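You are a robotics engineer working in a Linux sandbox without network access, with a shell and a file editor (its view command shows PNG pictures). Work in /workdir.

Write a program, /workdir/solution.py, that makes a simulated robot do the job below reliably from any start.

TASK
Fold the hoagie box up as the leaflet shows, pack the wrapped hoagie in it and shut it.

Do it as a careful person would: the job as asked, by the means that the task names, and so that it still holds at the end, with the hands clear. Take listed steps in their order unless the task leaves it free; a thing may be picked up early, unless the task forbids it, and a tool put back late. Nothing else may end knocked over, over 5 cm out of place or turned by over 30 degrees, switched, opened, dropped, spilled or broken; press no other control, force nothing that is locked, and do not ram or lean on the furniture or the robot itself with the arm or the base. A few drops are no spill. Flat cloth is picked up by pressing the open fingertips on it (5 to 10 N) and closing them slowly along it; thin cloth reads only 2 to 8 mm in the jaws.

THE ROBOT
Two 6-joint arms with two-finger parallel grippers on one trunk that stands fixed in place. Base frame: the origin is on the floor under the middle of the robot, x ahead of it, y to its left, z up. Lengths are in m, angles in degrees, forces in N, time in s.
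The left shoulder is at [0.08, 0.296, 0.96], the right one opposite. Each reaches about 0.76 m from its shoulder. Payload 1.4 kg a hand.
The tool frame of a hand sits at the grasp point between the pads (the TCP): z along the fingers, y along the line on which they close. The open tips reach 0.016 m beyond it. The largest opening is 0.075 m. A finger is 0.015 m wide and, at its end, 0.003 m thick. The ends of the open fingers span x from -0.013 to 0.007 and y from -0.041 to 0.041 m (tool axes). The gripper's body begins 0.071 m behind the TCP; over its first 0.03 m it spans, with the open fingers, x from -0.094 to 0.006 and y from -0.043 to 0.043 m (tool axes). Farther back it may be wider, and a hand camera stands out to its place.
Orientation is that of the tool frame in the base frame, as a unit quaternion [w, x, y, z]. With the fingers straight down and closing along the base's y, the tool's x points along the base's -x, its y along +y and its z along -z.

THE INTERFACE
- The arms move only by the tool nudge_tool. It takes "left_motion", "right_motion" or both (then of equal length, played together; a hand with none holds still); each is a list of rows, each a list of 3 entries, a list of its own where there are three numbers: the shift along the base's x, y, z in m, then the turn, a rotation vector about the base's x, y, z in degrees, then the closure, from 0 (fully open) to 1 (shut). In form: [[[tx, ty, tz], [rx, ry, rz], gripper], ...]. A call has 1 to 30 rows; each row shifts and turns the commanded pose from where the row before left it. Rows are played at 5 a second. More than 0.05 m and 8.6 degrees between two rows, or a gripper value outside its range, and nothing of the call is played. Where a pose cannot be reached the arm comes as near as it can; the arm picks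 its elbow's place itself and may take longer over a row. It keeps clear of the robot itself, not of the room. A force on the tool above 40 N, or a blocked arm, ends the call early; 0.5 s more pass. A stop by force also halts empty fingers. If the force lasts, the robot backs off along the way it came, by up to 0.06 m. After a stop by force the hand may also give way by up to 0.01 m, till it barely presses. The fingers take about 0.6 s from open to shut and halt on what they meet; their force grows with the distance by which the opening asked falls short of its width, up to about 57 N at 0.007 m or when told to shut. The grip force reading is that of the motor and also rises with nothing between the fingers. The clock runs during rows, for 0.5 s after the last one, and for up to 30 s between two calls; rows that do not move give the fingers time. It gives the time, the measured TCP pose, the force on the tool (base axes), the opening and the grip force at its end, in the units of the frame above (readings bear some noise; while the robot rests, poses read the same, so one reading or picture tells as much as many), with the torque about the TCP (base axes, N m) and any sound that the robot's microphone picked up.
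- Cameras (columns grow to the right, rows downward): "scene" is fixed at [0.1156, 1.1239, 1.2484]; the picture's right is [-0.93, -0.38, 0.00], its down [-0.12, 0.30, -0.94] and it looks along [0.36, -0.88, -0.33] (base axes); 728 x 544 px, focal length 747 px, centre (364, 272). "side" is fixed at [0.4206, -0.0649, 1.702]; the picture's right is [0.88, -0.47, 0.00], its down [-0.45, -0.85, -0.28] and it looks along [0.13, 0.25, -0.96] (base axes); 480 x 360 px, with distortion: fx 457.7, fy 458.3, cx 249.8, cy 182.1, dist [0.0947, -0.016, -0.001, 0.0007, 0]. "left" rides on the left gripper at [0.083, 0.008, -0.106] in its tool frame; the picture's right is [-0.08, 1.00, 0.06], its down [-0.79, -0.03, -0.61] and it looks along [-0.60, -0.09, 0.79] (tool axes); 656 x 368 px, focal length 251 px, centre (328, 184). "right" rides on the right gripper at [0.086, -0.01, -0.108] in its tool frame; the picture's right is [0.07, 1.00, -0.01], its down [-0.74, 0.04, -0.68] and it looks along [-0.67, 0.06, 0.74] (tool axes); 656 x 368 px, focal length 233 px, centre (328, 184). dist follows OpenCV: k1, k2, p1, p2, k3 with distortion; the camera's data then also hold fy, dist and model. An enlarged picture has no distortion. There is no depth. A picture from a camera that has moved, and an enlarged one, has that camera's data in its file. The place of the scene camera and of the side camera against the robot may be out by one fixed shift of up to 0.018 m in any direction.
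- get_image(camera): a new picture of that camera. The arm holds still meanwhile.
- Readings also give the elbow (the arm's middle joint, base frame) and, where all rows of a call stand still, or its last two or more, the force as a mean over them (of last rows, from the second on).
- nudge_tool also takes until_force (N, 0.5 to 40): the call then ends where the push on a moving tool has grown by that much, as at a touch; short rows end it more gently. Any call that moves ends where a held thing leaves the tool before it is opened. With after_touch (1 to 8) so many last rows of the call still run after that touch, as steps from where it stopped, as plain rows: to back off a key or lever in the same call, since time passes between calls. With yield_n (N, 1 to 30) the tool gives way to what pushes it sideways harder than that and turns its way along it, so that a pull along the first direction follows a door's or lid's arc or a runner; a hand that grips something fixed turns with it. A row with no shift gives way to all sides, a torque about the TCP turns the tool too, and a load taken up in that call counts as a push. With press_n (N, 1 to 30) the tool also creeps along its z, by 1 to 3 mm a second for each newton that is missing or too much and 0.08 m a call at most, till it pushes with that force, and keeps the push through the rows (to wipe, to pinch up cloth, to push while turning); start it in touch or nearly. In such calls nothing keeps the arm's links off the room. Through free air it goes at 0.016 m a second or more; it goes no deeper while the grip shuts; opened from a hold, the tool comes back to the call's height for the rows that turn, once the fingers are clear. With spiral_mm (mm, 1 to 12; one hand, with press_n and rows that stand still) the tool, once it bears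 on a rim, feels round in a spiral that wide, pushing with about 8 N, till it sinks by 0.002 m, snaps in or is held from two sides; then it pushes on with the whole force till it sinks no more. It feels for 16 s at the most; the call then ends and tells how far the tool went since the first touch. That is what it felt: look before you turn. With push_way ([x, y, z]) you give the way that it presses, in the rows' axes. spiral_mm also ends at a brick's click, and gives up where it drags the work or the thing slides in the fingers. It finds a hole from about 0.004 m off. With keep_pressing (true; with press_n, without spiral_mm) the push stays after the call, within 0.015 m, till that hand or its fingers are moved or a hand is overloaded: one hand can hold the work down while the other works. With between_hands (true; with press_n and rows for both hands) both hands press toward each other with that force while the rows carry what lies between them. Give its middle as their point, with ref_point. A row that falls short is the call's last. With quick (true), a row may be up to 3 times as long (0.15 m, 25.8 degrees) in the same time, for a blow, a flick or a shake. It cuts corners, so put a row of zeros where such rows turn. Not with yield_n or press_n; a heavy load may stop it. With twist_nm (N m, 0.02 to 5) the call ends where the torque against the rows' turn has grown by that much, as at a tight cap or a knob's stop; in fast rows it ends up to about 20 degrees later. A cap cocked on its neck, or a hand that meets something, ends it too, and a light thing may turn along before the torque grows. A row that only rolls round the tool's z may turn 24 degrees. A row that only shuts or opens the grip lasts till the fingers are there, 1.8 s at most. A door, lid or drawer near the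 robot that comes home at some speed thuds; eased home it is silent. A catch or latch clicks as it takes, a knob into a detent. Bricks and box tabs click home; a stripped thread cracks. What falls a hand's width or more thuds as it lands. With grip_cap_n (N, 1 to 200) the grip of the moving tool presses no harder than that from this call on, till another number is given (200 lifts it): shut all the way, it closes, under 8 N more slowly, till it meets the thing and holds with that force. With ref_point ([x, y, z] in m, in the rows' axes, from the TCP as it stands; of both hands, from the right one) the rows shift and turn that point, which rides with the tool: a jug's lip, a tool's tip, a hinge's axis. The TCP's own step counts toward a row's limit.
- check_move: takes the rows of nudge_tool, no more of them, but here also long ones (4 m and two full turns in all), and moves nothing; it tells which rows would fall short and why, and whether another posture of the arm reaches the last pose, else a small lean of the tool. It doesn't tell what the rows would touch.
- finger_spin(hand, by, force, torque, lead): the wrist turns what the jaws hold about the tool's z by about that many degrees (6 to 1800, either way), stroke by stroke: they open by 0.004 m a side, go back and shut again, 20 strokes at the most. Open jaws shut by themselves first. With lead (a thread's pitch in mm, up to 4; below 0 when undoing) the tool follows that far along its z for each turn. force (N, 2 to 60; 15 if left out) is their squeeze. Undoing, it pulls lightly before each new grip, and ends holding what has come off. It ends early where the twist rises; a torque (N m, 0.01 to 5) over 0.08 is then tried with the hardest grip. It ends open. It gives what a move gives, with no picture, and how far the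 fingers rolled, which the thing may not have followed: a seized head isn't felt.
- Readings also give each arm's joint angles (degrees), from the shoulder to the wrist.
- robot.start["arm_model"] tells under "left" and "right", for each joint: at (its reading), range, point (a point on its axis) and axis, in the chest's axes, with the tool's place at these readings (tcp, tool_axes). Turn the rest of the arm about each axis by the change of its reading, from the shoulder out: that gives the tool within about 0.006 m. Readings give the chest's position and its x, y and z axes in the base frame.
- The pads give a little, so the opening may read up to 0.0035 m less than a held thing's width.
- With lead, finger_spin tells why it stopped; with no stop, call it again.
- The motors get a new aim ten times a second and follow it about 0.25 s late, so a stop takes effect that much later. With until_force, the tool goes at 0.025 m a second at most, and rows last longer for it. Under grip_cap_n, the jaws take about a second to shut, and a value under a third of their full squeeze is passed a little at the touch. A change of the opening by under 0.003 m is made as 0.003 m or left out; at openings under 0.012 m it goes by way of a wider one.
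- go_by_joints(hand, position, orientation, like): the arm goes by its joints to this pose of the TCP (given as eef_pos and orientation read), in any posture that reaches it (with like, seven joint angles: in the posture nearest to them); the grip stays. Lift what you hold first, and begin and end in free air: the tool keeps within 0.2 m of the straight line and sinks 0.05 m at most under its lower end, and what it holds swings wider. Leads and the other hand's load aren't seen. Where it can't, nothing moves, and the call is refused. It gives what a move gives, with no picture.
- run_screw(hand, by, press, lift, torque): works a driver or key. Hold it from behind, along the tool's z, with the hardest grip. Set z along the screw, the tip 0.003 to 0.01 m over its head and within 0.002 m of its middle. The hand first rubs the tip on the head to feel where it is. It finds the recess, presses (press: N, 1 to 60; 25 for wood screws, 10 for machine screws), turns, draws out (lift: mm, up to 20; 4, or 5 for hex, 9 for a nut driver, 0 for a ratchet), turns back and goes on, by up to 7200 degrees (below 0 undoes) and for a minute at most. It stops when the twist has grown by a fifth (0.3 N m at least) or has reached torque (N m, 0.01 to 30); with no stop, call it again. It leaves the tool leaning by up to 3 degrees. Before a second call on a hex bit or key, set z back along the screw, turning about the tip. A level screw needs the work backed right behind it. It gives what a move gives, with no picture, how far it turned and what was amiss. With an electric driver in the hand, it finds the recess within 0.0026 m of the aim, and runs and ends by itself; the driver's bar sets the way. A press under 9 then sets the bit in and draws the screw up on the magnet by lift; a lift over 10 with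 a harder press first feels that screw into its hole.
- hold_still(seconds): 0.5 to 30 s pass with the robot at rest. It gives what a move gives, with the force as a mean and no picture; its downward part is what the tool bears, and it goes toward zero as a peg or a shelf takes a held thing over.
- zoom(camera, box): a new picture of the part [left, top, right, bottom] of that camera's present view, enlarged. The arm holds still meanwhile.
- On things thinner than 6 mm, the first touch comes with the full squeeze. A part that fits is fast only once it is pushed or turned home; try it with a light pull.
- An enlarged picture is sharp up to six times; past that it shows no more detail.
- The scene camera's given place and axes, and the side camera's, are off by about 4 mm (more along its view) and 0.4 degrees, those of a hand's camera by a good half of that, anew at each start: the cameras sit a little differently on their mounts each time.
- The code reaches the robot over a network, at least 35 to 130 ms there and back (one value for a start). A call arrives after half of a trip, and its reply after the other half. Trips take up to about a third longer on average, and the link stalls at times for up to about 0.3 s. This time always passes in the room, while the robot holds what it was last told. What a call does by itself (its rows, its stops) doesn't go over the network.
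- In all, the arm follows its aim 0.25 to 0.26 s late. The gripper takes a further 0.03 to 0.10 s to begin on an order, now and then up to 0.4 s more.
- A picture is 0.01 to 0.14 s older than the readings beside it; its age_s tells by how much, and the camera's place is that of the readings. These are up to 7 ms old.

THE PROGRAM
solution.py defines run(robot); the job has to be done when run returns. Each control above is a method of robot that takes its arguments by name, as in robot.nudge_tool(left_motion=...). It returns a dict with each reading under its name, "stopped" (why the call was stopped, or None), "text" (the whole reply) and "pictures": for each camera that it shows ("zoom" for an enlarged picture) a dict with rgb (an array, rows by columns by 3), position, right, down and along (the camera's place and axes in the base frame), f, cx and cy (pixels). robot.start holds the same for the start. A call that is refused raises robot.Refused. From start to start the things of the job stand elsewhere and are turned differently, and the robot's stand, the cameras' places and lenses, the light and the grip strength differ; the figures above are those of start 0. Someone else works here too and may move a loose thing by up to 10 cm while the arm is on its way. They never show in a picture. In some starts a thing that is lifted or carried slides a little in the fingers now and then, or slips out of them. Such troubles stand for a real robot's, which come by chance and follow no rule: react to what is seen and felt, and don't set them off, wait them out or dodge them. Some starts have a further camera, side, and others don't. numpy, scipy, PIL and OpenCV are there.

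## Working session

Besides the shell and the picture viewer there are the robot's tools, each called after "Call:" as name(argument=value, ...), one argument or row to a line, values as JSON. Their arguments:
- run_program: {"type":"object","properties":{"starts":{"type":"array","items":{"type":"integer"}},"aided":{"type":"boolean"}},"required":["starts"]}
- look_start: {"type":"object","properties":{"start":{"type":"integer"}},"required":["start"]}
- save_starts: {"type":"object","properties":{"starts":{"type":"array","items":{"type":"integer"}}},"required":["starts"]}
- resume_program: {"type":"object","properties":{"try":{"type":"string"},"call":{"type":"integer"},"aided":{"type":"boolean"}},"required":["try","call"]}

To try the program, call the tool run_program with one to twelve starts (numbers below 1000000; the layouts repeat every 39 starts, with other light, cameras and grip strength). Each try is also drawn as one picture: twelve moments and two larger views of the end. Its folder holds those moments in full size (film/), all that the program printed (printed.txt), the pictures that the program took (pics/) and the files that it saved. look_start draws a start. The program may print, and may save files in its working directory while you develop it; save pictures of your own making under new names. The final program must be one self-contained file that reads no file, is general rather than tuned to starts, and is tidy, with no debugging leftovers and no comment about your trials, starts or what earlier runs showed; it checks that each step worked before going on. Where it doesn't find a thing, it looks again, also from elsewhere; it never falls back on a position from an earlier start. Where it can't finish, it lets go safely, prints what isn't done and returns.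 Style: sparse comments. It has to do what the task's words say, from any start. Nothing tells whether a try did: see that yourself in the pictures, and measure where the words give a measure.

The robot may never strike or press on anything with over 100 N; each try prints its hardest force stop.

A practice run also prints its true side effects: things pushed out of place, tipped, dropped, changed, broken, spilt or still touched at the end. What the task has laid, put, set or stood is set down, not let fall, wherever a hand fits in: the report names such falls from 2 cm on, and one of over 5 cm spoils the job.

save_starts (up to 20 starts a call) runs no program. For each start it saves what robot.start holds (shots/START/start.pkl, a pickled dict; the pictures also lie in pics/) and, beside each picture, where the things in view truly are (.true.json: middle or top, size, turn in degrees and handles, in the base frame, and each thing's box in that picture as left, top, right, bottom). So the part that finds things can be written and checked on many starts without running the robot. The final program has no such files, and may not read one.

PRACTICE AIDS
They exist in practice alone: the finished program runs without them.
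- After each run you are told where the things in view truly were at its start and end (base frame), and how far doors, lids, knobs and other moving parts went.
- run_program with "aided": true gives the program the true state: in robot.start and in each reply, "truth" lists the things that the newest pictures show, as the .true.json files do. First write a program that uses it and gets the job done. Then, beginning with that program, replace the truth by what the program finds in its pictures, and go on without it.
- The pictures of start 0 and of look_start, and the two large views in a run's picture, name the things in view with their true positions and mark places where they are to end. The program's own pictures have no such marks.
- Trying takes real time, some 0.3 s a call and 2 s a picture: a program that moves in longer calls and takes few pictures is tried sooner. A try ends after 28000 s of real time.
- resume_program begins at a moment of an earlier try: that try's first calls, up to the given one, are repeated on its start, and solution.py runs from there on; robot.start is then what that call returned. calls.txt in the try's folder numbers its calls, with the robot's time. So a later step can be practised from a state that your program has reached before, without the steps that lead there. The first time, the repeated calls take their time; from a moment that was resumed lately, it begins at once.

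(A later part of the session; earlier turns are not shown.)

```bash
cd /workdir && ls && ls dev src
```

```text
__pycache__
dev
pics
runs
shots
solution.py
src
start0
view
dev:
dry.py
e1.py
e10.py
e11.py
e12.py
e13.py
e14.py
e15.py
e16.py
e17.py
e18.py
e19.py
e2.py
e20.py
e21.py
e22.py
e23.py
e24.py
e25.py
e26.py
e27.py
e28.py
e29.py
e3.py
e30.py
e31.py
e32.py
e33.py
e34.py
e4.py
e5.py
e6.py
e7.py
e8.py
e9.py
geo.py
kin.py
last.sh
lay2.py
layout.py
lib0.py
lid.py
mk.sh
model.py
mont.py
orient.py
pv.sh
rect.py
res.py
shut_ok.py
side.py
stats.py
steps.py
walls.py
wing.py

src:
a_geo.py
c_vis.py
```

```bash
cd /workdir && cat src/a_geo.py src/c_vis.py
```

```text
"""Fold the hoagie box, pack the hoagie and shut the lid. Lengths are in mm, angles in degrees."""
import cv2
import numpy as np
from scipy.spatial.transform import Rotation

UP = np.array([0, 0, 1.])
DOWN = np.diag([-1., 1, -1])
MIRROR = np.diag([1., -1, 1])
HAND = {1: 'left', -1: 'right'}


def vec(*a):
    return np.array(a, float)


def cs(a):
    return np.cos(np.radians(a)), np.sin(np.radians(a))


def unit(v):
    return v / np.maximum(np.linalg.norm(v, axis=-1, keepdims=True), 1e-9)


def rot(v):
    return cv2.Rodrigues(np.radians(np.asarray(v, float)))[0]


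def rotvec(R):
    return np.degrees(Rotation.from_matrix(R).as_rotvec())


def Rx(a):
    return rot([a, 0, 0])


def Ry(a):
    return rot([0, a, 0])


def Rz(a):
    return rot([0, 0, a])


# ---------------------------------------------------------------- the box
# Box axes: u toward the lid, v to the left, z up from the table.

def die_line():
    """Panel: parent, point on its crease, axis of the crease, outline in the flat blank."""
    def rect(u0, u1, v0, v1):
        return [(u0, v0), (u1, v0), (u1, v1), (u0, v1)]

    ear = [(55, 112.4), (111, 112.4), (111, 136), (94.5, 160.5), (55, 160.5)]
    wing = [(115, 104.8), (208, 104.8), (190, 156), (157, 156), (138, 146), (123, 128)]
    tuck = [(215.1, -100), (255, -100), (269.5, -85), (269.5, 85), (255, 100), (215.1, 100)]
    panels = {'base': (None, (0, 0), (0, 0), rect(-52.5, 52.5, -115.7, 115.7)),
              'front': ('base', (-52.5, 0), (0, 1), rect(-113.5, -52.5, -112.4, 112.4)),
              'back': ('base', (52.5, 0), (0, -1), rect(52.5, 113.6, -112.4, 112.4)),
              'lid': ('back', (113.6, 0), (0, -1), rect(113.6, 215.1, -104.8, 104.8)),
              'tuck': ('lid', (215.1, 0), (0, -1), tuck)}
    for s in HAND:
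        for name, parent, v, outline in (
                ('front ear', 'front', 112.4, [(-u, v) for u, v in ear[::-1]]),
                ('back ear', 'back', 112.4, ear),
                ('wing', 'lid', 104.8, wing),
                ('outer', 'base', 115.7, rect(-53, 53, 115.7, 176.8)),
                ('top', ('outer', s), 176.8, rect(-50, 50, 176.8, 183.5)),
                ('inner', ('top', s), 183.5, [(-50, 183.5), (50, 183.5), (47, 244), (-47, 244)])):
            panels[name, s] = (parent, (0, v * s), (s, 0), [(u, v * s) for u, v in outline[::s]])
    return panels


PANELS = die_line()
# The state of the box: position, roll, pitch, yaw, then the angle of every crease.
KEYS = ['x', 'y', 'z', 'roll', 'pitch', 'yaw'] + list(PANELS)[1:]
IX = {k: i for i, k in enumerate(KEYS)}


def panel_frames(state):
    frames = {'base': (Rz(state[5]) @ Ry(state[4]) @ Rx(state[3]), state[:3])}
    for name, angle in zip(KEYS[6:], state[6:]):
        parent, point, axis, _ = PANELS[name]
        R, c = rot([axis[0] * angle, axis[1] * angle, 0]), vec(*point, 1.5)
        R0, t0 = frames[parent]
        frames[name] = R0 @ R, R0 @ (c - R @ c) + t0
    return tuple(map(np.array, zip(*frames.values())))


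def outline_tables():
    sides, marks = np.zeros((len(PANELS), 10, 3)), []
    sides[..., 2] = -1e3
    for k, (_, _, _, outline) in enumerate(PANELS.values()):
        corners = np.array(outline, float)
        for i, (a, b) in enumerate(zip(corners, np.roll(corners, -1, 0))):
            d, n = unit(b - a), int(np.linalg.norm(b - a) / 7)
            out = vec(d[1], -d[0])
            sides[k, i] = *out, -out @ a
            marks += [(k, *(a + (b - a) * (j + .5) / n), 1.5, *out, 0) for j in range(n)]
    marks = np.array(marks)
    return sides, marks[:, 0].astype(int), marks[:, 1:4], marks[:, 4:]


SIDES, MARK_PANEL, MARK_POINT, MARK_OUT = outline_tables()


def cast(frames, eye, points):
    """Per panel and point, the share of the way from the eye at which the panel is met."""
    R, t = frames
    e = np.einsum('kij,ki->kj', R, eye - t)[:, None]
    d = (points - eye) @ R
    share = (1.5 - e[..., 2]) / np.where(abs(d[..., 2]) < 1e-6, 1e-6, d[..., 2])
    hit = e[..., :2] + share[..., None] * d[..., :2]
    inside = (hit @ SIDES[..., :2].transpose(0, 2, 1) + SIDES[:, None, :, 2]).max(-1) < 0
    return np.where(inside & (share > 0), share, np.inf)


# ---------------------------------------------------------------- seeing

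class View:
    """One picture, its camera and the spheres that stand for the arms in it."""

    def __init__(self, name, picture, spheres):
        self.name, self.spheres, self.rgb = name, spheres, np.asarray(picture['rgb'])
        self.f, self.centre = picture['f'], vec(picture['cx'], picture['cy']) - .5
        if picture.get('dist') is not None:
            K = np.array([[self.f, 0, picture['cx']], [0, self.f, picture['cy']], [0, 0, 1.]])
            lens = K * [[1, 1, 1], [1, picture.get('fy', self.f) / self.f, 1], [1, 1, 1]]
            self.rgb = cv2.undistort(self.rgb, lens, np.array(picture['dist'], float), None, K)
        self.eye = np.array(picture['position']) * 1000
        self.R = Rotation.from_matrix(np.array([picture[k] for k in ('right', 'down', 'along')]).T).as_matrix()
        light = np.log(cv2.GaussianBlur(self.rgb.astype(np.float32), (0, 0), .9) + 6)
        self.warm = light[..., 0] - light[..., 2]
        self.red = light[..., 0] - light[..., 1]
        self.light = light.mean(-1)

    def moved(self, shift):
        return self.eye + shift[:3], rot(shift[3:]) @ self.R

    def project(self, points, shift=np.zeros(6)):
        eye, R = self.moved(shift)
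        q = (points - eye) @ R
        return self.centre + self.f * q[..., :2] / np.maximum(q[..., 2:], 1)

    def within(self, pixels, margin=0):
        return ((pixels >= margin) & (pixels <= vec(*self.light.shape[::-1]) - 1 - margin)).all(-1)

    def hidden(self, points):
        ray, c = points - self.eye, self.spheres[:, :3] - self.eye
        far = np.linalg.norm(ray, axis=-1, keepdims=True)
        along = unit(ray) @ c.T
        near = np.clip(along, 0, far)
        return ((c * c).sum(1) - 2 * near * along + near ** 2 < self.spheres[:, 3] ** 2).any(-1)


def pick(image, pixels):
    p = pixels.reshape(len(pixels), -1, 2).astype(np.float32)
    return cv2.remap(image, p, None, cv2.INTER_LINEAR, borderMode=cv2.BORDER_REPLICATE).reshape(pixels.shape[:-1])


def place(frames, panel, points):
    return np.einsum('nij,nj->ni', frames[0][panel], points) + frames[1][panel]


class Edges:
    """The marks on the outlines of the panels that a view should show."""

    def __init__(self, view, frames, shift):
        eye, R = view.moved(shift)[0], frames[0][MARK_PANEL]
        at = place(frames, MARK_PANEL, MARK_POINT)
        out, face = np.einsum('nij,nj->ni', R, MARK_OUT), R[:, :, 2]
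        along = np.cross(face, out)
        across = unit(np.cross(along, at - eye))
        across *= np.where((across * out).sum(1) < 0, -1, 1)[:, None]
        every = np.arange(len(at))
        met = cast(frames, eye, at)
        met[MARK_PANEL, every] = np.inf
        far = np.linalg.norm(at - eye, axis=1)
        beyond = cast(frames, eye, at + 4 * across)
        beyond[MARK_PANEL, every] = np.inf
        other, rim = beyond.argmin(0), np.isinf(beyond.min(0))
        normal = frames[0][other][:, :, 2]
        flush = ~rim & (abs((normal * face).sum(1)) > .9) & (abs(((at - frames[1][other]) * normal).sum(1) - 1.5) < 5)
        pixels = view.project(at, shift)
        step = view.project(at + along, shift) - pixels
        keep = ((met.min(0) > 1 - 2.5 / far) & ~flush & view.within(pixels, 4) & ~view.hidden(at)
                & (np.linalg.norm(np.cross(along, unit(at - eye)), axis=1) > .25))
        self.panel, self.rim, self.far = MARK_PANEL[keep], rim[keep], far[keep]
        self.point = (MARK_POINT + 1.5 * np.sign((across * face).sum(1))[:, None] * UP)[keep]
        self.along = unit(step[keep])
        self.across = self.along[:, ::-1] * [1, -1]
        self.across *= np.sign(((view.project(at + across, shift) - pixels)[keep] * self.across).sum(1))[:, None]
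        self.weight = np.minimum(np.linalg.norm(step[keep], axis=1) * 7 / 5, 1)
        self.view = view

    def pixels(self, frames, shift):
        return self.view.project(place(frames, self.panel, self.point), shift)

    def search(self, pixels, reach):
        """How far across each mark the picture's edge lies, and how sure that is."""
        n = int(2.5 * np.max(reach)) + 3
        d = np.arange(-n, n + 1.)
        grid = (pixels[:, None, None] + d[:, None, None] * self.across[:, None, None]
                + vec(-2, 0, 2)[:, None] * self.along[:, None, None])
        warm, light = (np.gradient(pick(im, grid).mean(-1), axis=1) for im in (self.view.warm, self.view.light))
        edge = np.where(self.rim[:, None], np.maximum(-warm, 0) / .06, abs(light) / .035)
        peak = (edge >= np.roll(edge, 1, 1)) & (edge > np.roll(edge, -1, 1))
        bend = np.roll(edge, 1, 1) - 2 * edge + np.roll(edge, -1, 1)
        spot = d + np.clip((np.roll(edge, 1, 1) - np.roll(edge, -1, 1)) / (2 * np.minimum(bend, -1e-6)), -.5, .5)
        pull = peak * edge ** 4 / (1 + edge ** 4) * np.exp(-.5 * (spot / reach[:, None]) ** 2)
        total = pull.sum(1)
        return (pull * spot).sum(1) / (total + 1e-9), pull.max(1)
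```

```bash
cd /workdir && cat dev/lib0.py dev/kin.py dev/steps.py
```

```text
import numpy as np, json, pickle
from scipy.spatial.transform import Rotation as Rot
LOG=open('log.txt','w')
def log(*a):
    print(*a,file=LOG,flush=True)
np.set_printoptions(formatter={'float_kind':lambda x:'%.0f'%x},linewidth=200)
def rv(v): return Rot.from_rotvec(np.radians(v)).as_matrix()
def Rz(a): return rv([0,0,a])
def Rx(a): return rv([a,0,0])
def Ry(a): return rv([0,a,0])
def q2R(q): return Rot.from_quat([q[1],q[2],q[3],q[0]]).as_matrix()
def logR(R): return np.degrees(Rot.from_matrix(R).as_rotvec())
DOWN=np.diag([-1.,1,-1])
def proj(cam,P):
    P=np.asarray(P,float)-np.array(cam['position'])
    return np.stack([cam['cx']+cam['f']*(P@cam['right'])/(P@cam['along']),cam['cy']+cam['f']*(P@cam['down'])/(P@cam['along'])],-1)
SH={'front wall':'F','back wall':'B','lid':'Lid','tuck flap':'T','left front ear':'lfe','right front ear':'rfe','left back ear':'lbe','right back ear':'rbe','left outer wall':'lo','right outer wall':'ro','left wall top':'lt','right wall top':'rt','left inner wall':'li','right inner wall':'ri','left lid wing':'lw','right lid wing':'rw'}
REC=[]
class Bot:
    """poses are fingertip poses in mm in the box frame (z=0 table)"""
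    def __init__(s,robot):
        s.robot=robot; s.r=robot.start; s.cmd={}; s.g={}
        s.scene=robot.start['pictures'].get('scene') if robot.start.get('pictures') else None
        for h in ('left','right'):
            s.cmd[h]=(np.array(s.r[h+'_eef_pos']),q2R(s.r[h+'_orientation'])); s.g[h]=float(np.clip(1-s.r[h+'_opening']/0.075,0,1))
        s.off={'left':np.zeros(3),'right':np.zeros(3)}
        s.z0=None; s.last={}
        if 'RESUME' in globals():
            s.z0=RESUME['z0']
            for h in SIDE: s.cmd[h]=tuple(map(np.array,RESUME[h][:2])); s.g[h]=RESUME[h][2]
        s.frame()
    def truth(s): return {t['name'].replace('hoagie box ',''):t for t in s.r.get('truth',[])}
    def frame(s):
        T=s.truth()
        if 'hoagie box' not in T:
            s.r={**s.r,**s.robot.get_image(camera='scene')}; T=s.truth()
        b=T['hoagie box']; s.o=np.array(b['centre'])-[0,0,0.0015]; y=b['yaw']+90
        pv=[T[k+' outer wall']['pivot'] for k in ('left','right') if k+' outer wall' in T]
        if len(pv)==2: d=np.subtract(*pv); y=np.degrees(np.arctan2(-d[0],d[1]))
        s.F=Rz((y+90)%180-90)
        if s.z0 is None: s.z0=s.o[2]
        s.o[2]=s.z0
    def W(s,h,p,R):
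        R=s.F@R; return s.o+s.F@(np.array(p,float)+s.off[h])/1000-R[:,2]*0.016,R
    def B(s,h,p,R): return s.F.T@(p+R[:,2]*0.016-s.o)*1000-s.off[h],s.F.T@R
    def at(s,h): return s.B(h,np.array(s.r[h+'_eef_pos']),q2R(s.r[h+'_orientation']))
    def aim(s,h): return s.B(h,*s.cmd[h])
    def sync(s,h): s.cmd[h]=(np.array(s.r[h+'_eef_pos']),q2R(s.r[h+'_orientation']))
    def go(s,left=None,right=None,step=25,turn=8,free=0,**kw):
        ways={h:w if isinstance(w,list) else [w] for h,w in (('left',left),('right',right)) if w is not None}
        n=max(len(w) for w in ways.values()); rows={h:[] for h in ways}
        for i in range(n):
            seg={}; k=1
            for h,w in ways.items():
                p,R,*g=w[min(i,len(w)-1)]
                p0,R0=s.cmd[h]
                if p is None: p=s.aim(h)[0]
                if R is None: R=s.aim(h)[1]
                p,R=s.W(h,p,R)
                if len(g)>1:
                    p,R=loaded(SIDE[h],p*1000+16*R[:,2],R,s.F@np.array(g[1],float)); p=p/1000-.016*R[:,2]
                g=g[0] if g else s.g[h]
                a=logR(R@R0.T); t0=p0+R0[:,2]*.016; t1=p+R[:,2]*.016
                k=max(k,int(np.ceil(np.linalg.norm(t1-t0)*1000/step)),int(np.ceil(np.linalg.norm(a)/turn)))
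                seg[h]=(t0,t1,R0,a,g); s.cmd[h]=(p,R); s.g[h]=g
            for h,(t0,t1,R0,a,g) in seg.items():
                P=[t0+(t1-t0)*j/k-(rv(a*j/k)@R0)[:,2]*.016 for j in range(k+1)]
                rows[h]+=[[(P[j+1]-P[j]).tolist(),(a/k).tolist(),float(g)] for j in range(k)]
        N=len(next(iter(rows.values())))
        for i in range(0,N,30):
            s.r=s.robot.nudge_tool(**{h+'_motion':r[i:i+30] for h,r in rows.items()},**kw)
            for k in s.r:
                if 'out of reach' in k: log('   SHORT',k[:5],s.r[k][:150]); s.sync(k.split()[0])
            if s.r['stopped']:
                log('   STOP',s.r['stopped'])
                for h in rows: s.sync(h)
                break
        REC.append({'t':s.r['t'],'z0':s.z0,**{h:(s.cmd[h],{k[len(h)+1:]:v for k,v in s.r.items() if k.startswith(h+'_')},s.g[h]) for h in SIDE}}); pickle.dump(REC,open('rec.pkl','wb'))
        return s.r
    def rel(s,h,d,**kw):
        p,R=s.aim(h); return s.go(**{h:(p+np.array(d,float),R)},**kw)
    def hint(s,**A): pass
    def wait(s,t=0.5): s.r=s.robot.hold_still(seconds=t)
    def st(s,tag,hands=('left','right'),need=()):
        for cam in ('side','scene','left','right'):
            if all(k in s.truth() for k,v in SH.items() if v in need): break
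            s.pic(cam)
        T=s.truth(); o=f"{tag} t{s.r['t']:.1f}"
        for h in hands: o+=f" {h[0].upper()}{s.at(h)[0]} d{s.aim(h)[0]-s.at(h)[0]} f{s.F.T@s.r[h+'_contact_force']}"
        o+=' | '+' '.join(f"{v}={T[k]['now']:.1f}" for k,v in SH.items() if k in T and abs(T[k]["now"]-s.last.get(k,0))>=.4)
        s.last.update({k:T[k]['now'] for k in SH if k in T and abs(T[k]['now']-s.last.get(k,0))>=.4})
        if 'hoagie box' in T:
            b=T['hoagie box']; o+=f" | box{s.F.T@(np.array(b['centre'])-s.o)*1000} y{b['yaw']:.0f} t{b['tilt']}"
        for k in s.r:
            if 'sound' in k or 'heard' in k: o+=f' {k}:{s.r[k]}'
        log(o)
    def zoom(s,p,w=90,cam='scene'):
        if s.scene is None: s.scene=s.robot.get_image(camera='scene')['pictures']['scene']
        c=proj(s.scene,s.o+s.F@np.array(p,float)/1000)
        c=np.clip(c,[w*4/3,w],[728-w*4/3,544-w])
        s.robot.zoom(camera=cam,box=[int(c[0]-w*4/3),int(c[1]-w),int(c[0]+w*4/3),int(c[1]+w)])
    def pic(s,cam='scene'):
        s.r={**s.r,**s.robot.get_image(camera=cam)}; return s.r['pictures'][cam]

def radial(side,p,lean,yaw=0):
    a=np.degrees(np.arctan2(p[1]-300*side,p[0]-60))
    return rv(np.array([np.sin(np.radians(a)),-np.cos(np.radians(a)),0])*lean)@Rz(a+yaw)@DOWN
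def cs(a): return np.cos(np.radians(a)),np.sin(np.radians(a))
STIFF = np.array([80, 80, 80, 10, 10, 10.0])
MIR = np.diag([1., -1, 1])
SIDE = {'left': 1, 'right': -1}
UP = np.array([0, 0, 1.])


def arm_axes(side, tip, R):
    z = R[:, 2]
    wrist = tip - 182 * z - 44 * R[:, 0]
    foot = np.array([60, 300 * side, 960.])
    e = (wrist - foot) * [1, 1, 0]
    e /= np.linalg.norm(e)
    n = np.cross(UP, e)
    d = z - n * (z @ n)
    d /= np.linalg.norm(d)
    p4, p2 = wrist - 74 * d, foot + 20 * e
    L = min(np.linalg.norm(p4 - p2), 515)
    a = np.arctan2((p4 - p2)[2], (p4 - p2) @ e) + np.arccos((264 ** 2 + L * L - 252.3 ** 2) / (528 * L))
    p3 = p2 + 264 * (e * np.cos(a) + UP * np.sin(a))
    return np.array([foot, p2, p3, p4, wrist, wrist]), np.array([UP, n, n, n, np.cross(n, d), z])


def loaded(side, tip, R, force):
    """The aim at which the soft arm, held at this pose, pushes with this force."""
    pts, axes = arm_axes(side, tip, R)
    dq = np.cross(axes, tip - pts) @ force / 1000 / STIFF
    for c, a, q in list(zip(pts, axes, dq))[::-1]:
        Q = rv(a * np.degrees(q))
        tip, R = c + Q @ (tip - c), Q @ R
    return tip, R
def drag(b,x,y,yaw,pts=((0,140),(0,-140)),N=4,lean=8,Rs=None):
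    o1=np.array([x,y,b.o[2]]); F1=Rz(yaw); W={}
    for h,p in zip(('left','right'),pts):
        p=np.array([*p,3.]); q=b.F.T@((o1-b.o)*1000+F1@p)
        R=b.F.T@radial(SIDE[h],b.o*1000+b.F@(p+q)/2,lean,-45*SIDE[h]) if Rs is None else Rs[h]
        W[h]=(p,q,R)
    b.go(**{h:[(p+[0,0,60],R,1),(p+[0,0,8],R,1)] for h,(p,q,R) in W.items()})
    b.go(**{h:(p,R,1,[0,0,-N]) for h,(p,q,R) in W.items()},step=6); b.st('drag down')
    a0={h:b.at(h)[0]-W[h][0] for h in W}; cor={h:np.zeros(3) for h in W}
    for it in range(3):
        b.go(**{h:(q+cor[h]+a0[h]*[1,1,0],R,1,(q-p)/np.linalg.norm(q-p)*N*.5+[0,0,-N]) for h,(p,q,R) in W.items()},step=10); b.st('  drag')
        e={h:(W[h][1]+a0[h]-b.at(h)[0])*[1,1,0] for h in W}
        if max(np.linalg.norm(v) for v in e.values())<4: break
        for h in W: cor[h]+=e[h]*.8
    b.go(**{h:[(b.at(h)[0]+[0,0,4],R,1),(b.at(h)[0]+[0,0,70],R,1)] for h,(p,q,R) in W.items()}); b.pic('side'); b.frame(); log('box',b.o*1000,logR(b.F)[2])
HOLD=Ry(-10)@Rx(15)@Rz(90)@DOWN
HOLD2=Ry(-28)@Rx(15)@Rz(90)@DOWN
def mir(q,s): return q if s>0 else (MIR@q[0],MIR@q[1]@MIR,*q[2:3],*[MIR@f for f in q[3:]])
def hold(b,h,p,R,N=15,up=50):
    p=np.array([*p,4.]); b.go(**{h:[(p+[0,0,up],R,1),(p+[0,0,12],R,1)]})
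    b.go(**{h:[(p,R,1),(p,R,1,[0,0,-N])]},step=8); b.st('hold',[h])
def unhold(b,h,up=60):
    p,R=b.at(h); b.go(**{h:[(p+[0,0,2],R,1),(p+[0,0,up],R,1)]})
def turned(pose,c,Q): return (c+Q@(pose[0]-c),Q@pose[1],*pose[2:])
def into(b,q,x,y,yaw):
    Q=b.F.T@Rz(yaw); return (b.F.T@([x,y,b.o[2]]-b.o)*1000+Q@q[0],Q@q[1],q[2])
def wing(w,B=0,M=0,d=26,g=1,piv=52.5,psi=28):
    c,s=cs(w); q=(np.array([176,104.8+d*c,1.5+d*s]),Rx(w)@Rz(psi)@Rx(-90)@DOWN,g)
    q=turned(q,np.array([piv,0,1.5]),Ry(-B))
    return (*q,Ry(-B)@[0,0,M*1000/(176-piv)])
def wingpose(th,piv=52.5,r=120,v=104,yaw=30,M=0,steep=0,d=None):
    c,s=cs(th); lean=np.interp(th,[45,90,150],[60,55,48]); d=np.interp(th,[130,178],[6,1]) if d is None else d
    R=Rz(yaw*np.interp(th,[20,90,120],[1,.2,0]))@Rx(-lean)@DOWN
    a=th+steep; f=M*1000/r/cs(steep)[0]*np.array([-cs(a)[1],0,cs(a)[0]])
    return np.array([piv+r*c+d*s,v,1.5+r*s-d*c]),R,1,f
def first(b,x,y,yaw):
    RP=Ry(np.interp(b.o[0],[.27,.34],[28,10]))@Rz(90)@DOWN; t=14; E=np.array([-67,0,0.]); psi=np.interp(b.o[0],[.25,.45],[6,24])
    W=lambda *a:wing(*a,psi=psi); R=W(32)[1]; c,s=cs(psi)
    L=lambda k,g,z=0:turned((np.array([176-k*s,130+k*c,z]),R,g),E,Ry(-t))
    b.go(right=[([-90,-30,50],RP,1),([-100,-30,8],RP,1)],left=[L(80,.3,40),L(60,.3,8)])
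    b.go(right=([-100,-30,-10],RP,1),step=5); b.st('seesaw',['right'])
    b.go(left=[L(0,.3,-3)],step=15); b.st('around',['left'])
    b.go(left=[L(0,1,-3)]); b.st('shut',[]); log(b.r['left_opening'],b.r['left_gripper_force'])
    b.go(right=[([-92,-30,50],RP,1)])
    b.go(left=W(50,6)[:3]); b.st('flat',['left'])
    hold(b,'right',(5,-30),Ry(-5)@Rx(15)@Rz(90)@DOWN,15,up=50)
    b.go(left=[W(50,t,.3) for t in (15,30,45,57)],step=15); b.st('B50',['left']); b.hint(B=20)
    b.go(left=[W(50,22)],step=15); unhold(b,'right')
    q=W(50,22)[:3]; q=(q[0]+[0,0,10],*q[1:])
    b.go(left=[q,into(b,q,x,y,yaw)]); b.st('carried',['left'])
    q=into(b,W(40,6),x,y,yaw)
    b.go(left=[q,(*q[:2],.5)]); b.go(left=(q[0]-50*q[1][:,2],q[1],.5)); b.st('open',[])
    b.pic('side'); b.frame(); log('box',b.o*1000,logR(b.F)[2])
def O(a,b,c): return Ry(a)@Rx(b)@Rz(c)@DOWN
OTH={'left':'right','right':'left'}; HAND={1:'left',-1:'right'}
def mv(b,s,Q,**kw): return b.go(**{HAND[s]:[mir(q,s) for q in Q]},**kw)
def fpinch(phi=90,g=1,r=36,v=45,lean=20,N=0,tilt=0,roll=0,pitch=None):
    """left-hand pinch of the front wall"""
    c,s=cs(phi); q=(np.array([-52.5-r*c,v,1.5+r*s]),O(phi-90 if pitch is None else pitch,-lean,-90),g)
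    q=turned(turned(q,np.array([52.5,0,0.]),Ry(tilt)),np.array([0,247,0.]),Rx(-roll))
    return (*q,np.array([0,0,-N]))
def earpose(w,th,e,r=30,l=30,d=7,M=0,up=0):
    c,s=cs(th); rr=np.array([w*c,0,s]); n=np.array([-w*s,0,c]); v=np.array([0,1.,0]); C,S=cs(e); t=C*n-S*v
    R=O(8,-20,90) if w<0 else O(np.interp(e,[60,135],[-15,-30]),np.interp(e,[60,135],[-53,-58]),32)
    return np.array([52.5*w,112.4,1.5])+r*rr+l*(C*v+S*n)-d*t-up*R[:,2],R,1,t*M*1000/l
def ear(b,s,w,th,end=148,wait=3,e0=0):
    P=lambda e,**k:earpose(w,th,e,**k); k='lr'[s<0]+'bf'[w<0]+'e'; h=HAND[s]
    if w<0: mv(b,s,[P(e0,l=80,d=25,r=90),P(e0,l=75,d=22,r=35),P(e0,d=20,r=35)])
    else:
        R=P(e0)[1]; mv(b,s,[([20,215,70],R,1),([95,200,35],R,1),([105,150,30],R,1),P(e0,d=18,l=36)])
    mv(b,s,[P(e,M=.12,l=34) for e in np.linspace(e0,end,7)],step=10)
    wait and b.wait(wait); b.st(k,[],need=[k])
    mv(b,s,[P(110,M=.04),P(70),P(65,up=70)],step=15); b.st(k,[],need=[k])
def chainpose(al,be=0,rho=40,M=0,u=-15,back=130):
    ph=min(be,90); D=lambda a:np.array([0,*cs(a)])
    A=np.array([u,115.7,1.5])+61.1*D(al)+6.7*D(al+ph)+rho*D(al+be)-4*D(al+be+90)
    lean=np.interp(al+be,[30,90,180,270],[58,42,18,0]); R=O(np.interp(al,[20,60],[0,-32]),-lean,0)
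    w=np.clip((back-A[1])/R[1,1],0,75) if be else 0
    return A+R[:,1]*w/2,R,1-w/75,D(al+be+90)*M*1000/(rho+(0 if be else 68))
def wingpinch(B,w=0,g=1,l=28,r=120,lean=45,back=0):
    R=O(0,-lean,90); q=(np.array([52.5,104.8+l,1.5+r])-back*R[:,2],R,g)
    return turned(turned(q,np.array([52.5,104.8,0]),Rz(w)),np.array([52.5,0,1.5]),Ry(90-B))
def ang(b,k,d):
    return {SH.get(n):t.get('now') for n,t in b.truth().items()}.get(k,d)
def chainpinch(al,be=0,g=1,rho=40,back=0,u=-10,M=0,up=0):
    D=lambda a:np.array([0,*cs(a)]); R=Rx(al+be-90)@Ry(np.interp(al,[20,70],[0,-30]))@DOWN
    return np.array([u,115.7,1.5+up])+64*D(al)+(rho+4)*D(al+be)-back*R[:,2],R,g,D(al+be+90)*M*1000/(rho+68)
def hardpose(t,M=0,r=48,v=80):
    c,s=cs(t); d=np.interp(t,[110,170],[7,2])
    R=Rz(np.interp(t,[70,110],[-10,5]))@Rx(-np.interp(t,[90,150],[55,35]))@DOWN
    return np.array([52.5+r*c+d*s,v,1.5+r*s-d*c]),R,1,M*1000/r*np.array([-s,0,c])
def chainup(b,s,F=85):
    P=chainpinch; h=HAND[s]; o=HAND[-s]; R=P(0,32)[1]
    b.go(**{h:[mir(q,s) for q in (([-20,270,90],R,.3),([-20,280,36],R,.3))],o:[mir(fpinch(F,tilt=5,roll=5),-s)]}); b.st('lifted',[])
    mv(b,s,[([-20,228,36],R,.3),([-20,218,52],R,.3)],step=15); mv(b,s,[([-20,218,52],R,1)]); b.st('pinch',[h]); log(b.r[h+'_opening'])
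    assert b.r[h+'_opening']>.001 or not b.r['t']
    b.go(**{h:[mir(P(30,M=.15,u=-20),s)],o:[mir(fpinch(F,N=3),-s)]},step=8); mv(b,-s,[fpinch(F,N=20)],step=10); b.st('down',[h]); b.frame()
    mv(b,s,[P(a,M=.15,u=-20) for a in (50,68)],step=15); b.wait(2); b.st('68',[h])
    mv(b,s,[P(45,u=-20),P(45,g=.4,u=-20)]); mv(b,s,[P(45,g=.4,back=45,u=-20)]); b.st('off',[]); b.frame(); b.hint(**{'lr'[s<0]+'o':33})
```

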